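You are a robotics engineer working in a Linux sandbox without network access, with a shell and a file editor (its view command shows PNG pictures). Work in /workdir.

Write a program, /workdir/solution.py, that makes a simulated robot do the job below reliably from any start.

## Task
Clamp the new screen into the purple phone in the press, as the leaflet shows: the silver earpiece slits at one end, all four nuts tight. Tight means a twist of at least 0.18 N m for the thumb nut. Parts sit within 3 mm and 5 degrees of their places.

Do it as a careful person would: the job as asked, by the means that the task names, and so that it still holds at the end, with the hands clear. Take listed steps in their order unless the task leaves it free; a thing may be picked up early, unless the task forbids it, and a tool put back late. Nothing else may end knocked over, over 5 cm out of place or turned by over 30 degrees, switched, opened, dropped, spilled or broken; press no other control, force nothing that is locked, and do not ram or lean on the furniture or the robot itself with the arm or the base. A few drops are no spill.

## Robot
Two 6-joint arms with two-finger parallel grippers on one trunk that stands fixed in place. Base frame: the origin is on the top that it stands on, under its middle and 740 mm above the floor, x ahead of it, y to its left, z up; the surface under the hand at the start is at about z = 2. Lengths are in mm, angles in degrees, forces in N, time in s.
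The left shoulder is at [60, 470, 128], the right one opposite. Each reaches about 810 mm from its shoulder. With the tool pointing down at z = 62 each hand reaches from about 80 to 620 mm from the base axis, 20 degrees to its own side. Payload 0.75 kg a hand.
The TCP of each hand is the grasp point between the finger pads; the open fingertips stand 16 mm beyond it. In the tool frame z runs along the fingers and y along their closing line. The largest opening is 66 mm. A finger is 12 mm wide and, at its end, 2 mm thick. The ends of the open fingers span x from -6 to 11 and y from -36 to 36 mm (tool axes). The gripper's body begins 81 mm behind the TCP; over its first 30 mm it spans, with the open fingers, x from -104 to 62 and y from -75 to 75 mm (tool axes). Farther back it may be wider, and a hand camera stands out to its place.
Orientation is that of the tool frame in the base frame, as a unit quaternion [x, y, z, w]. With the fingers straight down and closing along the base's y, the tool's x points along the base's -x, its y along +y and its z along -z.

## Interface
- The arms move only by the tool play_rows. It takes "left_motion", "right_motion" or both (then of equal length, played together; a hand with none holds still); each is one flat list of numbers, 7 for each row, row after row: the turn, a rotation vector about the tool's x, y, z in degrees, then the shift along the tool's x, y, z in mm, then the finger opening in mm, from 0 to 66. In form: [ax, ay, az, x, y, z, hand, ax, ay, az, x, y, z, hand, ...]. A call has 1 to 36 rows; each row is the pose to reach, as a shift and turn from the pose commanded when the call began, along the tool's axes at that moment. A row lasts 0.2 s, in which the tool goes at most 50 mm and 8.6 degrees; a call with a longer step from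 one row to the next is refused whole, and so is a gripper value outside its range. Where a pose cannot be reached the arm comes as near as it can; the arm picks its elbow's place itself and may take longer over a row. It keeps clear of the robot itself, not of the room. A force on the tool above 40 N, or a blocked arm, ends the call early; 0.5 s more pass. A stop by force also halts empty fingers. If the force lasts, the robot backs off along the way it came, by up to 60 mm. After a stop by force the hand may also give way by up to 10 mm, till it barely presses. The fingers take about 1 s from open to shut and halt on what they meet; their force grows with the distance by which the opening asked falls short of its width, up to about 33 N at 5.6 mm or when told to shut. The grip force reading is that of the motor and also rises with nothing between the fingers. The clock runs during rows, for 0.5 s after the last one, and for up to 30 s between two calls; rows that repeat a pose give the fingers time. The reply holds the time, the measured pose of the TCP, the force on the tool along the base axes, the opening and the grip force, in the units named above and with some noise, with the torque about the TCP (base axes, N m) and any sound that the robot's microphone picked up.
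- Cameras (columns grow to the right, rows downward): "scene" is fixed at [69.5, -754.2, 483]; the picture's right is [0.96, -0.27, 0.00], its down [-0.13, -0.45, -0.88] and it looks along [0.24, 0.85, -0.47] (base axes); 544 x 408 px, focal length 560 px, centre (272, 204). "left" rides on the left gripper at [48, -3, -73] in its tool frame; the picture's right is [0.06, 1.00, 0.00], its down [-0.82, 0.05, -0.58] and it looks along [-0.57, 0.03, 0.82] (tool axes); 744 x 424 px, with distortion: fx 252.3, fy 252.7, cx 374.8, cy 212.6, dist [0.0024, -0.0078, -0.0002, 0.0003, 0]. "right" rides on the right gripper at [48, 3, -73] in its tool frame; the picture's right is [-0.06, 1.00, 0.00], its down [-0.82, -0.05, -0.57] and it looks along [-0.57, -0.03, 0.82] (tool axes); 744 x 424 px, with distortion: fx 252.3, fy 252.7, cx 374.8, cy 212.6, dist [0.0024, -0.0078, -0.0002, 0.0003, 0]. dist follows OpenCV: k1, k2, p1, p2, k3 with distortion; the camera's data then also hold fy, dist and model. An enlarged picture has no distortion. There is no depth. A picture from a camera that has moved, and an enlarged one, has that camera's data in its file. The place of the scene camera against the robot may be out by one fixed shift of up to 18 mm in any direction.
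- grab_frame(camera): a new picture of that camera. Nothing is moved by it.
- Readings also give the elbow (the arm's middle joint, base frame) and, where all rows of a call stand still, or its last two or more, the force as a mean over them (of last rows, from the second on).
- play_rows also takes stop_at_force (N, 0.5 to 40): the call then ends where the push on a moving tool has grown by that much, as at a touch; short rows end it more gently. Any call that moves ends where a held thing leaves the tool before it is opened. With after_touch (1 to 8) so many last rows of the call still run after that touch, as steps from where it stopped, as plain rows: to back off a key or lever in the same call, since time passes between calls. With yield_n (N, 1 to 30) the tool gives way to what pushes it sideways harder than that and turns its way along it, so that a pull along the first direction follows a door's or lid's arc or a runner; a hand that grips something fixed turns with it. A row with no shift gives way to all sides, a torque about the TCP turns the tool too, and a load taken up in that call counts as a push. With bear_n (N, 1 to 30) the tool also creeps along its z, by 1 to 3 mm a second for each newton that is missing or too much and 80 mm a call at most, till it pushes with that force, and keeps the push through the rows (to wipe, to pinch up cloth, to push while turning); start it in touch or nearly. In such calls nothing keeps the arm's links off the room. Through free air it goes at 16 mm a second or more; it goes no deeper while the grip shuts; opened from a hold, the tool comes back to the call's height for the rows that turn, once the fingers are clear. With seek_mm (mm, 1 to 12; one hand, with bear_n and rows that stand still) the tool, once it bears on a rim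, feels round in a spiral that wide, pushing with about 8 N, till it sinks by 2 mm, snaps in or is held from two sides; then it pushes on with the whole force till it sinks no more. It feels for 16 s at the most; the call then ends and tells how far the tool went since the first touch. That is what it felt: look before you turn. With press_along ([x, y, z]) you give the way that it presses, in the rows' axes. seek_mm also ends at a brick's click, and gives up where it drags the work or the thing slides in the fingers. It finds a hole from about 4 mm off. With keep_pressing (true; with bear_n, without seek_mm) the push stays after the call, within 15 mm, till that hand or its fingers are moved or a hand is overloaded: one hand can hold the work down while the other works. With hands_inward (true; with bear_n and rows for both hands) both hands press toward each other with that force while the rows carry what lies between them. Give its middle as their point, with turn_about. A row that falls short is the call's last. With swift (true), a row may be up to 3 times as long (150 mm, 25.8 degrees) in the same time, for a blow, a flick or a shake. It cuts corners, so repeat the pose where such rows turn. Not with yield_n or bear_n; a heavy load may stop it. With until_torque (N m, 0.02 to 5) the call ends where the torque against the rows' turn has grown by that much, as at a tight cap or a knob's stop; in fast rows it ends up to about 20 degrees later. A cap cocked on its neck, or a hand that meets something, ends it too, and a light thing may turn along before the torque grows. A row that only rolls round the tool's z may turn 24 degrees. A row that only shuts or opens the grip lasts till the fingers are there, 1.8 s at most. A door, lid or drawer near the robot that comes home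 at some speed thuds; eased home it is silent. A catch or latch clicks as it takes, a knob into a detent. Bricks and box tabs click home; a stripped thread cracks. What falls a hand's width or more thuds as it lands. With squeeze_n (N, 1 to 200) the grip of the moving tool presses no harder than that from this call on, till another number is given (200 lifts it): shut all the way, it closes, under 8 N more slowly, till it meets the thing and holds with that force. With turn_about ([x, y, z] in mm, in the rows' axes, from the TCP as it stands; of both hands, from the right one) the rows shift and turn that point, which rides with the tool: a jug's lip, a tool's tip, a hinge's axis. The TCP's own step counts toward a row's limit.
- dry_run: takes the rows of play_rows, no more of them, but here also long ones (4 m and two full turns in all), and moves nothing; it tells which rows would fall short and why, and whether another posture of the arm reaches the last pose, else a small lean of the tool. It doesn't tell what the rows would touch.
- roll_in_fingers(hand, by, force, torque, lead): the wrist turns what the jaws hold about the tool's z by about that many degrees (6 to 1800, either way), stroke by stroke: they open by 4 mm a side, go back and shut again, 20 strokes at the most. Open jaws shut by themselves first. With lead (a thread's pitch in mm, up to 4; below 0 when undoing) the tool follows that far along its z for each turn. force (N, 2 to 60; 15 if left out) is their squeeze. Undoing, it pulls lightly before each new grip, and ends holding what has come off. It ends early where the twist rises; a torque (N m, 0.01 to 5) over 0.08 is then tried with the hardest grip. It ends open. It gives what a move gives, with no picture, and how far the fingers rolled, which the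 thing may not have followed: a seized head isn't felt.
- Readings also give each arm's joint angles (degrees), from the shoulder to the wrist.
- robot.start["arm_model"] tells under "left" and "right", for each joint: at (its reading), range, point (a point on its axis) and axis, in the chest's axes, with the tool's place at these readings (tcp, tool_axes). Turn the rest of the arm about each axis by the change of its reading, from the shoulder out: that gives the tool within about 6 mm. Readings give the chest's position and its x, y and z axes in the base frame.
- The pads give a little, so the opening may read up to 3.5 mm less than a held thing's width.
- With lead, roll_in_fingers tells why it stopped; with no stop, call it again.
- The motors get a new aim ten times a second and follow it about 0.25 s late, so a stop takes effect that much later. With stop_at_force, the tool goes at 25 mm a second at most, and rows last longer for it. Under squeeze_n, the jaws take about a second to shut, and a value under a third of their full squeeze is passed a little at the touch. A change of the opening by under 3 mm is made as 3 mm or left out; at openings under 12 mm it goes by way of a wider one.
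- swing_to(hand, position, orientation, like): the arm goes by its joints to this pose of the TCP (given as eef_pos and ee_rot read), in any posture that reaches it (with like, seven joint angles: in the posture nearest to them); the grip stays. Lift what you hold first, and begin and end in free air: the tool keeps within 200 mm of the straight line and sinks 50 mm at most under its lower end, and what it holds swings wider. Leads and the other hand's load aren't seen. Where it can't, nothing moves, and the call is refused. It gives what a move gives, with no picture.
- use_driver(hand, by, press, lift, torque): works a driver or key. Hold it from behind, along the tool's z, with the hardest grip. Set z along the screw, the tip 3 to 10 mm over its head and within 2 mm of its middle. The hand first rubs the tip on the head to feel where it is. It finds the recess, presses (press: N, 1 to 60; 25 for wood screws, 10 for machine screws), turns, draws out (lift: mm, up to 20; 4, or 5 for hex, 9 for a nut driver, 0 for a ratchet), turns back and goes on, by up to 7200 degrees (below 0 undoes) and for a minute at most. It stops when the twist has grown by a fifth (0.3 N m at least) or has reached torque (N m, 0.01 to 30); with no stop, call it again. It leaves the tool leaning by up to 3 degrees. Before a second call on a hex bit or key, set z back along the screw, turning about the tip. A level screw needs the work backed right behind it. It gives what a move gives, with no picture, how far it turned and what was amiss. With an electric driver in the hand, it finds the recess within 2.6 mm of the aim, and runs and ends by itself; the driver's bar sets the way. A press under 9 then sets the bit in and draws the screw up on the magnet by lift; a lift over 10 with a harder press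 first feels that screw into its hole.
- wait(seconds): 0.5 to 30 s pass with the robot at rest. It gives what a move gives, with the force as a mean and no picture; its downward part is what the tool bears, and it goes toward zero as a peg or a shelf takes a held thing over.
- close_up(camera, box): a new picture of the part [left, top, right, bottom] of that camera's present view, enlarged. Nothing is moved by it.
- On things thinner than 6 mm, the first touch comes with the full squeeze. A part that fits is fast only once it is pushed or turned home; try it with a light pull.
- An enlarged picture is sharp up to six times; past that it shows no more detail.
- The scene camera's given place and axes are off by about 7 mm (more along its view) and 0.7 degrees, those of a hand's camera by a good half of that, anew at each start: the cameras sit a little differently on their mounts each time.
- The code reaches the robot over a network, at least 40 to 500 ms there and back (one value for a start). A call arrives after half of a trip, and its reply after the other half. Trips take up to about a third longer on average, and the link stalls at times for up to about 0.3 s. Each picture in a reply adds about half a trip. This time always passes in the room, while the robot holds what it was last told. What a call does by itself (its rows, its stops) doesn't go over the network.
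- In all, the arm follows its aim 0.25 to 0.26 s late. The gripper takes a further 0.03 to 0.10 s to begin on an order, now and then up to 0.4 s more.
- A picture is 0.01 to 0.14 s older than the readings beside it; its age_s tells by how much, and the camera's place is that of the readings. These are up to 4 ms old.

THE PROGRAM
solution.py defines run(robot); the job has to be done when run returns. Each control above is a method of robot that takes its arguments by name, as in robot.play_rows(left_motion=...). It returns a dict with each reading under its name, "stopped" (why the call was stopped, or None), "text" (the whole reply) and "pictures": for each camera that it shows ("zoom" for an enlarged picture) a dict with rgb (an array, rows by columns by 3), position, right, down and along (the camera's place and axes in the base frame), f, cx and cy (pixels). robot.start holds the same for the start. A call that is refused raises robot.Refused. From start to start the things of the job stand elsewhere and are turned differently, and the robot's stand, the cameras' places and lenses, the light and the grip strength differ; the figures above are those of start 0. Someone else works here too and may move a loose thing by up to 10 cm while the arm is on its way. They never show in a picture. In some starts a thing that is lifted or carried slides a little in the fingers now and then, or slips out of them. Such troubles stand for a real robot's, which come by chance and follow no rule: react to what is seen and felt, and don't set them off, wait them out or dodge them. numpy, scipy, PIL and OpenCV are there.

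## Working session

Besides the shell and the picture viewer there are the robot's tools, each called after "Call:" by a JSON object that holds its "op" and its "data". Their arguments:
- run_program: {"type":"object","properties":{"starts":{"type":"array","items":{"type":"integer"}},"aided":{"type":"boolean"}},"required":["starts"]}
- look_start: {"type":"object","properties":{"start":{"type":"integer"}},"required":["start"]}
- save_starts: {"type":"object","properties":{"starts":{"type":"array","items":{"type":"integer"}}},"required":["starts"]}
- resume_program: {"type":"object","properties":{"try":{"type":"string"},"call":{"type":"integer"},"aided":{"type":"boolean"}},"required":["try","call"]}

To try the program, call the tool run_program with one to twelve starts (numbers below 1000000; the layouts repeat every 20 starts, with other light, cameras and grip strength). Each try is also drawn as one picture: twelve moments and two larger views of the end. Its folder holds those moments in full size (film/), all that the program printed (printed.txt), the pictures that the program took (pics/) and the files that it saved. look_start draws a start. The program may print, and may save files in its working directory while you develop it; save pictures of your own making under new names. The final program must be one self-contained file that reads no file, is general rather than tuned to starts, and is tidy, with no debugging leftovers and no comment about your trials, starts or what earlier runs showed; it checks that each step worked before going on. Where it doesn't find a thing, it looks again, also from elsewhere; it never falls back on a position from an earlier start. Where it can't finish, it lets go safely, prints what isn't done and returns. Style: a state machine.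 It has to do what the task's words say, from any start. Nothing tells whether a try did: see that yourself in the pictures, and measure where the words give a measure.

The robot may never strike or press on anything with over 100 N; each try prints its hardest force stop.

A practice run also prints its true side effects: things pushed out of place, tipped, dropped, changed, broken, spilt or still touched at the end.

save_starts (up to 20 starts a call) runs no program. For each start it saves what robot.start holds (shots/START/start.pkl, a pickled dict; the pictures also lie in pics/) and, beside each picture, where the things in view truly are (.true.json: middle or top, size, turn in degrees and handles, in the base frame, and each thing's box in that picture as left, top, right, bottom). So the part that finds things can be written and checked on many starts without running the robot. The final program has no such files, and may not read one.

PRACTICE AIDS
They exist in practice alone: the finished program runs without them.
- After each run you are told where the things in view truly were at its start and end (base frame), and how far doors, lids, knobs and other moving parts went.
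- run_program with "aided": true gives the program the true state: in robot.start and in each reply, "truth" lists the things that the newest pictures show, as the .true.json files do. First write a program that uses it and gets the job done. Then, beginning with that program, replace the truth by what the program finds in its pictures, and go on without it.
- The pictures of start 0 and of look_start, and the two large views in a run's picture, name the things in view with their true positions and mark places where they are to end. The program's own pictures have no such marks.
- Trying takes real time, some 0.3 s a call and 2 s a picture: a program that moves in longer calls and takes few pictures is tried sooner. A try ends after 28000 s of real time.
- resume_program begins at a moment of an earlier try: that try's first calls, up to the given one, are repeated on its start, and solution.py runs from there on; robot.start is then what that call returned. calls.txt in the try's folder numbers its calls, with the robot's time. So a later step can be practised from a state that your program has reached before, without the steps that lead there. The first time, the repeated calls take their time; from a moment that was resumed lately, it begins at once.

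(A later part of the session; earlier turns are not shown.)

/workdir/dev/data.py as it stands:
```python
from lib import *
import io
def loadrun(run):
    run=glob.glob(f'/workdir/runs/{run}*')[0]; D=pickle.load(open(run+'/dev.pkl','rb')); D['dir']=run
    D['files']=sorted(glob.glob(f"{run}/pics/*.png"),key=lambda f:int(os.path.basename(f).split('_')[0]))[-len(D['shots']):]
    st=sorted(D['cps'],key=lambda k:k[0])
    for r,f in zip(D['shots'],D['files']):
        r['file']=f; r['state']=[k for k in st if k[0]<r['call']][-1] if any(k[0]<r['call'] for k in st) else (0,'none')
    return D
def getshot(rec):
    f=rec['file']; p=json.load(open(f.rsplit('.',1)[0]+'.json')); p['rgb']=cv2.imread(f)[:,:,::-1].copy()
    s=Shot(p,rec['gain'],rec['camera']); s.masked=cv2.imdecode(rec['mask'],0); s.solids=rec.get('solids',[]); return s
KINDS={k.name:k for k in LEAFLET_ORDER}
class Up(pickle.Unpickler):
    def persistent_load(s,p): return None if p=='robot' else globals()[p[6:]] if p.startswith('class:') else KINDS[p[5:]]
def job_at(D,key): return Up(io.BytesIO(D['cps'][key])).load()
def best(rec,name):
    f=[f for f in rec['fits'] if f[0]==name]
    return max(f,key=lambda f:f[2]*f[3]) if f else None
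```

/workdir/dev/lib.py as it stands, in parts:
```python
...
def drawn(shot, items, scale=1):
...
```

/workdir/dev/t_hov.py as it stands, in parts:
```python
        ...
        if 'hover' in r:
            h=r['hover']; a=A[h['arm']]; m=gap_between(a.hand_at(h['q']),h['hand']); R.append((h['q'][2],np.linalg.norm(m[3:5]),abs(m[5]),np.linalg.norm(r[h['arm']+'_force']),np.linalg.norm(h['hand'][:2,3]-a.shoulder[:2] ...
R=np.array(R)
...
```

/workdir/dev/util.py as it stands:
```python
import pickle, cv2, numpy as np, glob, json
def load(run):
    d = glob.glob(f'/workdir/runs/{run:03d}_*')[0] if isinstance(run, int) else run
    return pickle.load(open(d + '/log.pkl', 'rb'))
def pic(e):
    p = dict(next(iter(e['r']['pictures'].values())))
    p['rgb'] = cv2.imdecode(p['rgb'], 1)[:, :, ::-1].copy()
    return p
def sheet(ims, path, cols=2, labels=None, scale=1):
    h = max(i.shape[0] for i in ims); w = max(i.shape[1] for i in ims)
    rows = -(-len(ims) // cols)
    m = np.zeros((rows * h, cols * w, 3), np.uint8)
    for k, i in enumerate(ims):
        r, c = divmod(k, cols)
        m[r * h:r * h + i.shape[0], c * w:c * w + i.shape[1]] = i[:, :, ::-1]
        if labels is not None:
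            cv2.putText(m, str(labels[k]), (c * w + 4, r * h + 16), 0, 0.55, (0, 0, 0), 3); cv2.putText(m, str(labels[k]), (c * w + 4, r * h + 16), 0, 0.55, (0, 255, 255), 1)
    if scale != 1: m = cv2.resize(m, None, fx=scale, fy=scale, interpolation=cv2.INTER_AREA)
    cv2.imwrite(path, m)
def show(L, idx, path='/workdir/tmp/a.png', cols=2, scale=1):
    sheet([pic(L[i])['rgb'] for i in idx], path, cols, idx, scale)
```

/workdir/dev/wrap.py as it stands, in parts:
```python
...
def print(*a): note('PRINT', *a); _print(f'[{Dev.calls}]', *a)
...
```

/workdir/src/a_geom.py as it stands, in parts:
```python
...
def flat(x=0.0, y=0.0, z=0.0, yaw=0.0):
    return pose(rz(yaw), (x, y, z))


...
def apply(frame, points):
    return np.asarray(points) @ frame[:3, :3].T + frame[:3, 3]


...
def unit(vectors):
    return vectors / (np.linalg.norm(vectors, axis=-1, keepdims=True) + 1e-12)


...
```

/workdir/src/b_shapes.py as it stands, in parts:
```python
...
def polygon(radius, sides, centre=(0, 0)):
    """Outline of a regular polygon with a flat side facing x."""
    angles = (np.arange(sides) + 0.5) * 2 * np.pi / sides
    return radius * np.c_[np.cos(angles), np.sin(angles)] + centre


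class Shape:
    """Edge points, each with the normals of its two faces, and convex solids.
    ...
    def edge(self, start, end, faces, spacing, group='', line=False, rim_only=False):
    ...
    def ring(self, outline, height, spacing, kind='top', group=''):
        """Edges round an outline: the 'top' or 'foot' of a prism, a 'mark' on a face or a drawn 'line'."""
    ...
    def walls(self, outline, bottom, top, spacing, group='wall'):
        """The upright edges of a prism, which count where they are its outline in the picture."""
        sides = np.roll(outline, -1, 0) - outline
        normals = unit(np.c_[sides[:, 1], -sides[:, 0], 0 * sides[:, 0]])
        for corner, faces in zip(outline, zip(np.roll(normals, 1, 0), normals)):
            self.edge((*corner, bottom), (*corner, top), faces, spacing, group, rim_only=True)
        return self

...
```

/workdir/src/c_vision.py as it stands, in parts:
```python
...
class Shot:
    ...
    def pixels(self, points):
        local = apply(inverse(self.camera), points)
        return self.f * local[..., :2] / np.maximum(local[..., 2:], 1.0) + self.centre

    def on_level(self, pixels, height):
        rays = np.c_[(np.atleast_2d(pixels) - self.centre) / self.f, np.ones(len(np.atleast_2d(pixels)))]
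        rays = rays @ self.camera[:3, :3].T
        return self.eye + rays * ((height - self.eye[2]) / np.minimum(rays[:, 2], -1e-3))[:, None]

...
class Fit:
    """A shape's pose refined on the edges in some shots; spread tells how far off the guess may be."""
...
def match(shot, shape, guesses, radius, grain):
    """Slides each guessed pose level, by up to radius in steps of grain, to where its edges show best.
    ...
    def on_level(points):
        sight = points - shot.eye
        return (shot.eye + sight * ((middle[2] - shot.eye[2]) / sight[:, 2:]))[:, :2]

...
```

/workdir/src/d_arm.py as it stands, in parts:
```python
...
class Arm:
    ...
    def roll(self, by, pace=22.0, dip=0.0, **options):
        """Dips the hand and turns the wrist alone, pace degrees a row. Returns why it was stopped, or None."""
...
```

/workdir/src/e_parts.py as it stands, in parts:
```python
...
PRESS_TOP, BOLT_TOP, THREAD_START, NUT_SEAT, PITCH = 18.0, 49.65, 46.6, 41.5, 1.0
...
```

```bash
cd /workdir && for d in runs/026_start*; do echo "== $d"; awk '/STATE approach screen/{f=1} /STATE approach top pad/{f=0} f' $d/notes.txt | awk '/STATE align/{g=1} g' | grep -E "hover|sink|MIS|SEATED" | sed -E 's/ trim \[[^]]*\]//; s/^\[[0-9 ]*\] *//' | cut -c1-110 | head -14; done
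```

```text
== runs/026_start20
hover 3 miss [-0.08 -0.18 -0.43 -0.1   0.71 -0.27] F [-0.3, -0.6, 1.8]
hover 5 miss [ 0.19 -0.03  0.07  0.14 -0.3   0.46] F [-0.9, -0.7, 2.7]
sink z 29.7 miss [ 0.11 -0.08  0.1   0.23 -0.19  1.37] F [-0.2, -1.5, 4.2] w 55.9
MIS insert screen [0.3  1.46 0.13 0.1 ] [ 0.23 -0.19  1.46]
MIS inspect screen [3.01 3.09 0.96 0.72] [1.02 2.83 3.09]
SEATED True
== runs/026_start21
hover 2 miss [-0.03  0.12 -0.21 -0.13  0.36 -1.64] F [1.3, 2.7, 2.3]
hover 6 miss [-0.18  0.1  -0.   -1.56 -0.65 -0.63] F [-0.3, -5.4, 0.8]
sink z 29.4 miss [-0.44  0.27 -0.02 -1.75 -1.07  1.42] F [-1.0, -4.5, 4.6] w 55.8
MIS insert screen [2.06 2.12 0.52 0.02] [-1.75 -1.08  2.12]
hover 1 miss [ 0.18 -0.06 -0.02  0.14  0.71  0.9 ] F [0.8, 1.9, 2.0]
hover 4 miss [0.1  0.21 0.23 0.29 0.27 0.31] F [1.9, 2.3, 2.1]
sink z 29.9 miss [0.1  0.22 0.25 0.38 0.43 1.13] F [0.4, 0.3, 4.1] w 55.8
MIS insert screen [0.58 1.8  0.24 0.25] [0.39 0.43 1.79]
hover 1 miss [ 0.21 -0.04 -0.03 -0.65 -0.06  0.66] F [1.0, 2.4, 2.7]
hover 2 miss [ 0.05  0.11 -0.01  0.17 -0.   -0.73] F [1.0, 1.4, 1.2]
sink z 29.5 miss [ 0.15  0.08 -0.01  0.18  0.06  1.63] F [0.6, 3.0, 5.3] w 55.8
MIS insert screen [0.18 2.35 0.17 0.01] [0.18 0.06 2.35]
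MIS inspect screen [0.45 2.48 1.33 0.1 ] [-0.45  0.02  2.48]
SEATED True
== runs/026_start22
hover 1 miss [-0.03 -0.22  0.13  0.2  -0.02  0.49] F [1.1, 1.0, 2.4]
hover 1 miss [ 0.16  0.07 -0.3  -0.14 -0.02 -0.33] F [1.3, 1.6, 2.6]
sink z 29.9 miss [ 0.16  0.07 -0.2  -0.21  0.27  1.46] F [0.2, 2.1, 5.5] w 55.8
MIS insert screen [0.35 1.76 0.18 0.2 ] [-0.23  0.27  1.76]
MIS inspect screen [0.36 2.39 1.92 0.35] [-0.15  0.33  2.39]
SEATED True
== runs/026_start23
== runs/026_start24
hover 1 miss [-0.06  0.24  0.08  0.75 -0.39  1.71] F [2.1, 1.5, 2.3]
hover 3 miss [-0.11 -0.14  0.09  0.28 -0.32 -1.29] F [1.4, 1.5, 1.3]
sink z 30.9 miss [-0.01 -0.17  0.1   0.09 -0.29  0.46] F [-0.2, 2.6, 1.6] w 55.8
MIS insert screen [0.3  1.01 0.17 0.1 ] [ 0.09 -0.29  1.01]
MIS inspect screen [0.44 3.01 1.69 0.11] [ 0.1  -0.43  3.01]
SEATED True
== runs/026_start25
hover 1 miss [-0.03  0.14 -0.04  0.65 -0.13  1.12] F [1.2, 1.3, 1.5]
hover 5 miss [ 0.09  0.24  0.1  -0.15  0.47  1.01] F [1.3, 1.0, 1.6]
sink z 29.8 miss [ 0.19  0.2   0.08 -0.42  0.49  2.01] F [0.1, 1.5, 4.5] w 55.9
MIS insert screen [0.65 2.21 0.27 0.08] [-0.42  0.5   2.21]
hover 3 miss [ 0.29 -0.06 -0.08  0.37  0.47  1.69] F [1.7, 2.6, 1.7]
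hover 2 miss [ 0.03 -0.15  0.07 -0.21  0.35 -0.73] F [0.6, 1.3, 1.9]
sink z 30.2 miss [ 0.12 -0.19  0.16 -0.28  0.27  1.1 ] F [1.1, 1.2, 2.1] w 55.9
MIS insert screen [0.38 1.17 0.22 0.16] [-0.27  0.28  1.17]
MIS inspect screen [0.87 0.78 0.48 0.06] [-0.69  0.53  0.78]
SEATED True
== runs/026_start26
hover 1 miss [ 0.14  0.11 -0.13  0.95  0.19  0.57] F [0.6, -0.4, 2.3]
hover 6 miss [-0.13  0.18 -0.23 -1.37  1.19  0.06] F [0.0, -1.3, 1.7]
sink z 29.6 miss [-0.13  0.18 -0.22 -0.67  0.4   0.64] F [-1.3, 1.1, 5.3] w 55.8
MIS insert screen [0.77 1.34 0.22 0.22] [-0.66  0.4   1.34]
hover 3 miss [ 0.06  0.11 -0.01  0.74 -0.03  0.59] F [-0.3, -0.1, 1.5]
hover 6 miss [-0.02  0.13 -0.21  0.16  1.1  -0.14] F [-0.3, -0.4, 2.6]
sink z 29.5 miss [-0.16 -0.04 -0.25  0.42  0.17  0.68] F [-0.2, 0.4, 5.1] w 55.8
MIS insert screen [0.46 1.34 0.16 0.25] [0.43 0.16 1.34]
MIS inspect screen [0.93 2.65 1.28 0.04] [0.21 0.9  2.65]
SEATED True
== runs/026_start27
hover 1 miss [ 0.26  0.01  0.04  0.02  0.72 -0.81] F [0.7, -0.9, 2.4]
hover 1 miss [ 0.19 -0.03 -0.16 -0.29  0.01 -0.2 ] F [0.1, -0.5, 2.4]
sink z 30.2 miss [-0.09 -0.14 -0.16  0.31 -0.68  0.95] F [0.2, -0.6, 6.7] w 55.9
MIS insert screen [0.76 0.76 0.16 0.16] [ 0.32 -0.68  0.76]
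hover 1 miss [-0.01  0.    0.26 -0.07 -0.75 -0.14] F [-0.2, -0.6, 2.9]
hover 2 miss [ 0.15  0.04  0.06 -0.02 -0.27  0.12] F [-0.5, 0.1, 1.9]
sink z 30.3 miss [ 0.05 -0.    0.06 -0.23  0.19  0.92] F [0.3, -1.1, 2.3] w 55.9
MIS insert screen [0.3  0.82 0.05 0.06] [-0.23  0.19  0.82]
MIS inspect screen [1.1  2.74 1.45 0.16] [0.2  1.09 2.74]
SEATED True
== runs/026_start28
hover 3 miss [-0.06  0.09  0.01  0.01 -0.02 -0.13] F [0.1, -2.1, 1.5]
hover 3 miss [-0.32  0.07  0.15  0.23 -0.24  1.5 ] F [-0.7, -3.0, 1.0]
sink z 29.8 miss [ 0.06 -0.07  0.16  0.79  1.2   1.27] F [0.4, 0.5, 4.7] w 55.8
MIS insert screen [1.44 2.61 0.09 0.16] [0.79 1.2  2.61]
hover 1 miss [ 0.04 -0.2  -0.01  0.63 -0.37 -1.95] F [4.0, 7.8, 7.0]
hover 2 miss [ 0.24 -0.27 -0.19  0.28 -0.1  -1.28] F [1.4, 2.3, 4.3]
sink z 29.8 miss [ 0.24 -0.27 -0.19  0.28 -0.1   1.24] F [-1.9, -4.1, 4.3] w 55.8
MIS insert screen [0.29 3.71 0.37 0.19] [ 0.27 -0.11  3.71]
MIS inspect screen [1.06 0.83 2.35 0.1 ] [-1.03  0.25  0.83]
SEATED False
hover 2 miss [ 0.24 -0.1   0.25 -0.39  0.12  0.65] F [1.0, 0.5, 1.6]
sink z 32.0 miss [ 0.15 -0.05  0.3  -0.81 -0.06  0.59] F [0.0, 1.5, 2.9] w 65.0
sink z 31.0 miss [ 0.24 -0.08  0.3  -0.8  -0.42  0.39] F [-0.1, 1.0, 2.9] w 65.0
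MIS inspect screen [3.53 2.9  0.75 0.31] [0.15 3.52 2.9 ]
== runs/026_start29
hover 3 miss [ 0.2  -0.11  0.16  1.06  0.36  0.12] F [1.0, -0.2, 1.5]
hover 3 miss [-0.11  0.02 -0.29 -0.09 -0.49 -0.36] F [-0.4, -2.6, 1.2]
sink z 29.4 miss [-0.02 -0.01 -0.29  0.09  0.06  1.5 ] F [-0.8, -2.0, 1.7] w 55.8
MIS insert screen [0.09 1.74 0.02 0.29] [0.07 0.06 1.74]
MIS inspect screen [0.52 2.13 2.09 0.43] [-0.46  0.24  2.13]
SEATED True
== runs/026_start30
hover 4 miss [ 0.23 -0.01 -0.01 -0.92 -0.08  0.32] F [0.1, 2.2, 2.2]
hover 6 miss [-0.49 -0.12 -0.14  1.27 -0.8  -3.  ] F [5.6, 13.8, 5.0]
sink z 29.4 miss [-0.3  -0.17 -0.14  1.38 -0.24  0.94] F [2.5, 10.9, 5.8] w 56.0
MIS insert screen [1.4  1.99 0.35 0.14] [ 1.38 -0.24  1.99]
hover 1 miss [ 0.14  0.23  0.11  0.59 -0.14 -0.17] F [1.2, 7.3, 1.6]
hover 6 miss [ 0.09  0.26 -0.04  0.35  0.74 -0.51] F [1.8, 5.9, 2.0]
sink z 29.5 miss [-0.01  0.28 -0.04 -0.34  0.5   0.95] F [2.9, 10.6, 5.6] w 56.0
MIS insert screen [0.62 2.19 0.28 0.04] [-0.34  0.5   2.19]
MIS inspect screen [0.36 3.24 0.58 0.13] [-0.34 -0.14  3.24]
SEATED True
== runs/026_start31
hover 1 miss [ 0.08  0.12 -0.18  0.14 -0.35 -0.76] F [-0.3, -1.3, 2.6]
hover 2 miss [-0.12 -0.11 -0.11 -0.28 -0.37 -1.  ] F [-0.1, -0.5, 2.0]
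sink z 29.7 miss [-0.07 -0.19 -0.16 -0.15 -0.13  0.94] F [1.4, -1.2, 4.7] w 55.9
MIS insert screen [0.2  3.08 0.2  0.16] [-0.15 -0.13  3.08]
MIS inspect screen [2.29 3.33 0.74 0.  ] [0.4  2.26 3.33]
SEATED True
```

```bash
cd /workdir/dev && cat t_slide.py | head -30; python3 t_slide.py $(for s in $(seq 20 31); do echo 026_start$s; done) 2>&1 | cut -c1-200 | head -60
```

```text
from data import *
np.set_printoptions(precision=1,suppress=True,linewidth=200)
for run in sys.argv[1:]:
    D=loadrun(run); seen=set(); out=[]
    keys=sorted(D['cps'],key=lambda k:k[0])
    for k,k2 in zip(keys,keys[1:]):
        if k[1]=='align':
            a,b=job_at(D,k),job_at(D,k2)
            if b.carry is None: continue
            g=gap_between(inverse(b.carry.grip),inverse(a.carry.grip))
            if np.linalg.norm(g[:3])>2.5 or np.linalg.norm(g[3:])>2 and a.carry.part.kind is not TOP_PAD: out.append(f'{k[0]} {a.carry.part.kind.name} {g}')
    for c,n,kw,r in D['log']:
        if r.get('stopped') and 'left the tool' in r['stopped'] and 'until_torque' not in kw:
            arm='left' if 'left_motion' in kw else 'right'; rows=np.array(kw[arm+'_motion']).reshape(-1,7); i=int(r['stopped'].split('row ')[1].split()[0])
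            out.append(f"{c} DROP row {i}/{len(rows)} step {rows[i-1,:6]-rows[i-2,:6]} at {np.array(r[arm+'_eef_pos'])} w {r[arm+'_grip_width']} {[l for l in r['text'].splitlines() if 'sound' in l or 'thud' in l]}")
    print('==',run); [print('   ',o) for o in out]
== 026_start20
    168 corner stop [-2.6 -3.7 -1.5  0.8  0.5  0.2]
    624 thumb nut [-0.1 -0.3 -6.5 -2.8 -0.1  0.2]
== 026_start21
    487 DROP row 5/14 step [  0.3   1.1  -1.3 -13.4  25.2   6.8] at [ 256.1 -129.5  129.5] w 0.0 []
== 026_start22
    525 thumb nut [ 0.5  0.7  8.3 -0.6 -0.2  0.1]
    548 thumb nut [-0.1 -0.3  5.4 -0.3  0.1  1.2]
    608 thumb nut [ 0.1 -0.  -7.2 -0.3 -0.1  0.1]
    570 DROP row 4/14 step [  0.    0.    0.3   1.5  -0.6 -23. ] at [ 436.3 -176.5  123.5] w 0.0 []
== 026_start23
    171 corner stop [ 0.5 -3.8 -0.9  0.2  0.   1.6]
    226 DROP row 27/35 step [ 0.8  0.   7.5  6.7 13.7 -0.4] at [286.5 154.9 132.7] w 12.6 []
== 026_start24
    359 spacer [ 0.1 -0.1 -0.9  0.5  0.1  3.1]
    209 DROP row 7/18 step [  0.3   0.3   1.7 -26.5 -13.5   2.6] at [308.7 266.7 135.9] w 3.0 ['heard: thud']
    235 DROP row 5/5 step [-0.   0.  -0.   0.3  0.2  3. ] at [199.3  84.2  49.8] w 0.0 []
== 026_start25
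    380 spacer [ 1.5  2.2 -0.2 -0.2 -0.  -1.6]
    457 thumb nut [ 0.1 -0.1 10.1 -2.5 -0.1 -0.1]
    483 thumb nut [ 0.1 -0.4 -8.1  0.8  0.1 -0.3]
== 026_start26
    219 corner stop [ 1.2 -5.4  0.5 -1.   0.1 -0.7]
    501 spacer [ -1.3 -10.3  -0.2  -0.9   0.2   0.1]
    566 thumb nut [ 0.1  0.  -8.9  0.1  0.1 -0. ]
    659 thumb nut [-0.2  2.5 -7.4  0.4 -0.  -0.2]
    275 DROP row 17/35 step [ 0.5  0.1  6.7  9.7  1.5 -0.7] at [308.4 209.8 136.1] w 24.6 ['heard: thud']
== 026_start27
    449 thumb nut [ 0.4  0.1  9.3  0.9  0.1 -0.5]
    473 thumb nut [ 0.3 -0.6 -9.2 -0.6  0.1 -0.1]
    496 thumb nut [-0.1  0.6 -8.5  0.2 -0.1  0.1]
== 026_start28
    164 corner stop [ 2.7  4.1 -0.3 -0.4  0.1  0.1]
    580 spacer [ -1.1 -11.9  -0.8  -0.1   0.2  -1.1]
    635 thumb nut [ 0.2  0.7 -9.4 -0.7 -0.   0.5]
    725 thumb nut [-0.1  0.3  7.9  0.4  0.2  0.2]
== 026_start29
    480 thumb nut [-0.3  0.4 -6.3  0.3 -0.  -0. ]
    524 thumb nut [-0.  -0.2  7.4 -1.7 -0.  -0.1]
== 026_start30
    88 corner stop [-0.9  3.3  0.   1.5  0.2  1.2]
    603 thumb nut [-0.   1.2  8.7 -1.9  0.  -0. ]
== 026_start31
    173 corner stop [-0.4 -6.7  0.5 -0.3 -0.  -0.1]
    229 phone [-0.3  0.4  0.   0.2 -0.   2.7]
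    415 spacer [ 0.2 -0.2  0.6 -1.4  0.1 -4.5]
    496 thumb nut [ 0.2  0.1 -9.  -0.4  0.1  0. ]
    642 thumb nut [-0.1  4.1 -8.  -1.   0.1  1.2]
```

```bash
cd /workdir/dev && cat lib.py | head -40; cat > t_bolt0.py <<'E'
from data import *
tiles=[]
for s in (20,22,26,27,28,30):
    D=loadrun(f'026_start{s}')
    recs=[r for r in D['shots'] if r['state'][1]=='inspect' and best(r,'spacer')]
    for rec in recs[:2]:
        shot=getshot(rec); f=best(rec,'spacer')[1]
        c=shot.pixels(f[:3,3]+(0,0,14)); x,y=c.astype(int)
        im=cv2.imread(rec['file']); im=cv2.copyMakeBorder(im,200,200,200,200,0)[y+200-130:y+200+130,x+200-130:x+200+130]
        tiles.append(im)
cv2.imwrite('../tmp/a.png',np.vstack([np.hstack(tiles[i:i+4]) for i in range(0,12,4)]))
E
python3 t_bolt0.py
```

```text
import sys, glob, pickle, json, os
for f in sorted(glob.glob('/workdir/src/[a-z]_*.py')): exec(compile(open(f).read(), f, 'exec'))
from util import load, pic, sheet, show
np.set_printoptions(precision=2, suppress=True, linewidth=200)
def cam_read(p): return pose(Rotation.from_matrix(np.c_[p['right'], p['down'], p['along']]).as_matrix(), p['position'])
def drawn(shot, items, scale=1):
    im = np.clip(shot.image, 0, 255).astype(np.uint8).copy()
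    im[shot.masked > 0] = (im[shot.masked > 0] * 0.7 + np.array([0, 0, 60])).astype(np.uint8)
    if scale != 1: im = cv2.resize(im, None, fx=scale, fy=scale, interpolation=cv2.INTER_CUBIC)
    for shape, frame in items:
        t = Trace(shot, shape, frame).search(2)
        for u, ok, d in zip(t.pixels, t.found, t.offset):
            u = (u + 0.5) * scale - 0.5
            cv2.circle(im, tuple(int(a) for a in np.round(u * 16)), 20, (0, 255, 0) if ok and abs(d) < 1 else (255, 0, 255) if ok else (0, 120, 255), -1, cv2.LINE_AA, 4)
    return im
from scipy.optimize import least_squares
def bundle(groups, build, par, free, reaches=(8, 4, 2, 2), spread=(1e3,) * 6, verbose=True):
    """groups: list of [frame, shots, extra]; build(par, extra) -> Shape with a constant number of points"""
    par = dict(par); prior = np.diag(1 / np.array(spread, float) ** 2); g0 = [g[0].copy() for g in groups]
    for reach in reaches:
        data = []; cache = {}
        for g in groups:
            ts = []
            for s in g[1]:
                key = getattr(s, 'g', g[2])
                if key not in cache:
                    sh = build(par, key); dP = []
                    for k in free:
                        p2 = dict(par); p2[k] += 1e-5; s2 = build(p2, key)
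                        if len(s2.points) != len(sh.points): p2[k] -= 2e-5; dP.append((sh.points - build(p2, key).points) / 1e-5)
                        else: dP.append((s2.points - sh.points) / 1e-5)
                    cache[key] = sh, np.array(dP).reshape(len(free), len(sh.points), 3)
                sh, dP = cache[key]
                t = Trace(s, sh, g[0]).search(reach)
                eye = apply(inverse(g[0]), s.eye); keep = sh.visible_from(eye); keep[keep] = s.shows(apply(g[0], sh.points[keep]))
                t.dP = dP[:, keep]; t.P0 = t.points.copy(); ts.append(t)
            data.append(ts)
        xp = np.zeros(len(free)); G = len(groups); n = 6 * G + len(free)
        for sweep in range(5):
            H = np.eye(n) * 1e-3; b = np.zeros(n); allr = []
```

View /workdir/tmp/a.png

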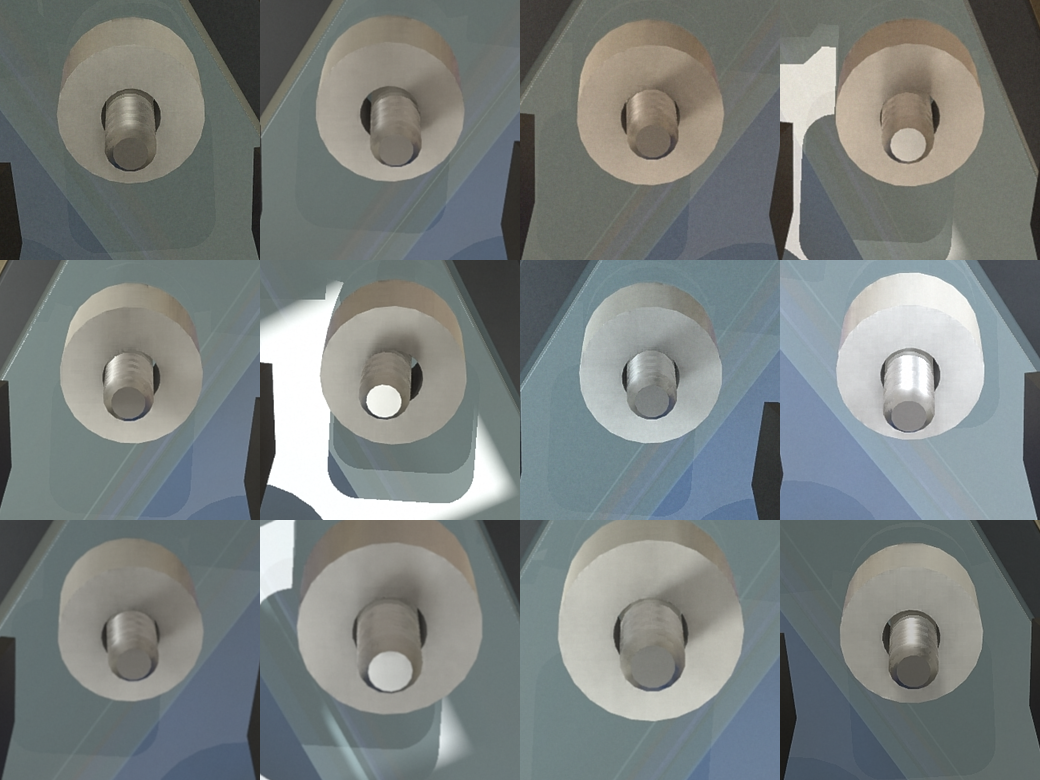

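```bash
cd /workdir/dev && cat > t_bolt1.py <<'E'
from data import *
def bolt_shape(r=2.85,z=48.3):
    shape = Shape((0, 0, BOLT_TOP)).ring(polygon(2.08, 20), BOLT_TOP, 1, 'mark').walls(polygon(3.02, 24), 42.5, 47.3, 0.7)
    if r:
        o=polygon(r,24)
        for a,b in zip(o,np.roll(o,-1,0)):
            inward=unit(np.r_[-(a+b),-1.0]); shape.edge((*a,z),(*b,z),(inward,inward),1,'shoulder')
    return shape
rng=np.random.default_rng(0)
data=[]
for s in (20,22,24,26,27,28,29,30,31):
    D=loadrun(f'026_start{s}')
    for rec in [r for r in D['shots'] if r['state'][1]=='inspect' and best(r,'spacer')]:
        shot=getshot(rec); f=best(rec,'spacer')[1]; shot.solids=[]
        if f[2,3]<45: continue
        # true xy of the spacer at nominal height
        c=shot.on_level(shot.pixels(apply(f,(0,0,10))),59.5)[0]
        data.append((s,rec,shot,flat(*c[:2],18)))
for r,z in ((0,0),(2.85,48.3),(2.75,48.6),(2.9,48.0)):
    B=bolt_shape(r,z); res=[]; tiles=[]
    for s,rec,shot,g in data:
        guess=flat(*rng.uniform(-3,3,2))@g
        fit=Fit([shot],B,match(shot,B,[guess],6,0.25)[0][1],(0.01,0.01,0.01,2,2,0.05),reaches=(4,2))
        d=(fit.frame-g)[:2,3]; v=unit((g[:3,3]-shot.eye)[:2])
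        res.append((fit.quality,np.linalg.norm(d),d@v))
        x,y=shot.pixels(apply(g,(0,0,46))).astype(int)
        tiles.append(cv2.copyMakeBorder(drawn(shot,[(B,fit.frame)]),200,200,200,200,0)[y+130:y+270,x+130:x+270])
    res=np.array(res); print(r,z,len(res),'q',np.percentile(res[:,0],[0,10,50]),'d',np.percentile(res[:,1],[50,90,100]),'along',res[:,2].mean().round(2))
    if z==48.3: cv2.imwrite('../tmp/a.png',np.vstack([np.hstack(tiles[i:i+8]) for i in range(0,32,8)])[:,:,::-1])
E
python3 t_bolt1.py
```

```text
0 0 36 q [0.28 0.53 0.78] d [0.59 1.05 1.24] along 0.31
2.85 48.3 36 q [0.55 0.71 0.79] d [0.55 1.   1.11] along 0.29
2.75 48.6 36 q [0.62 0.7  0.82] d [0.54 0.98 1.08] along 0.27
2.9 48.0 36 q [0.55 0.65 0.75] d [0.65 1.09 1.19] along 0.34
```

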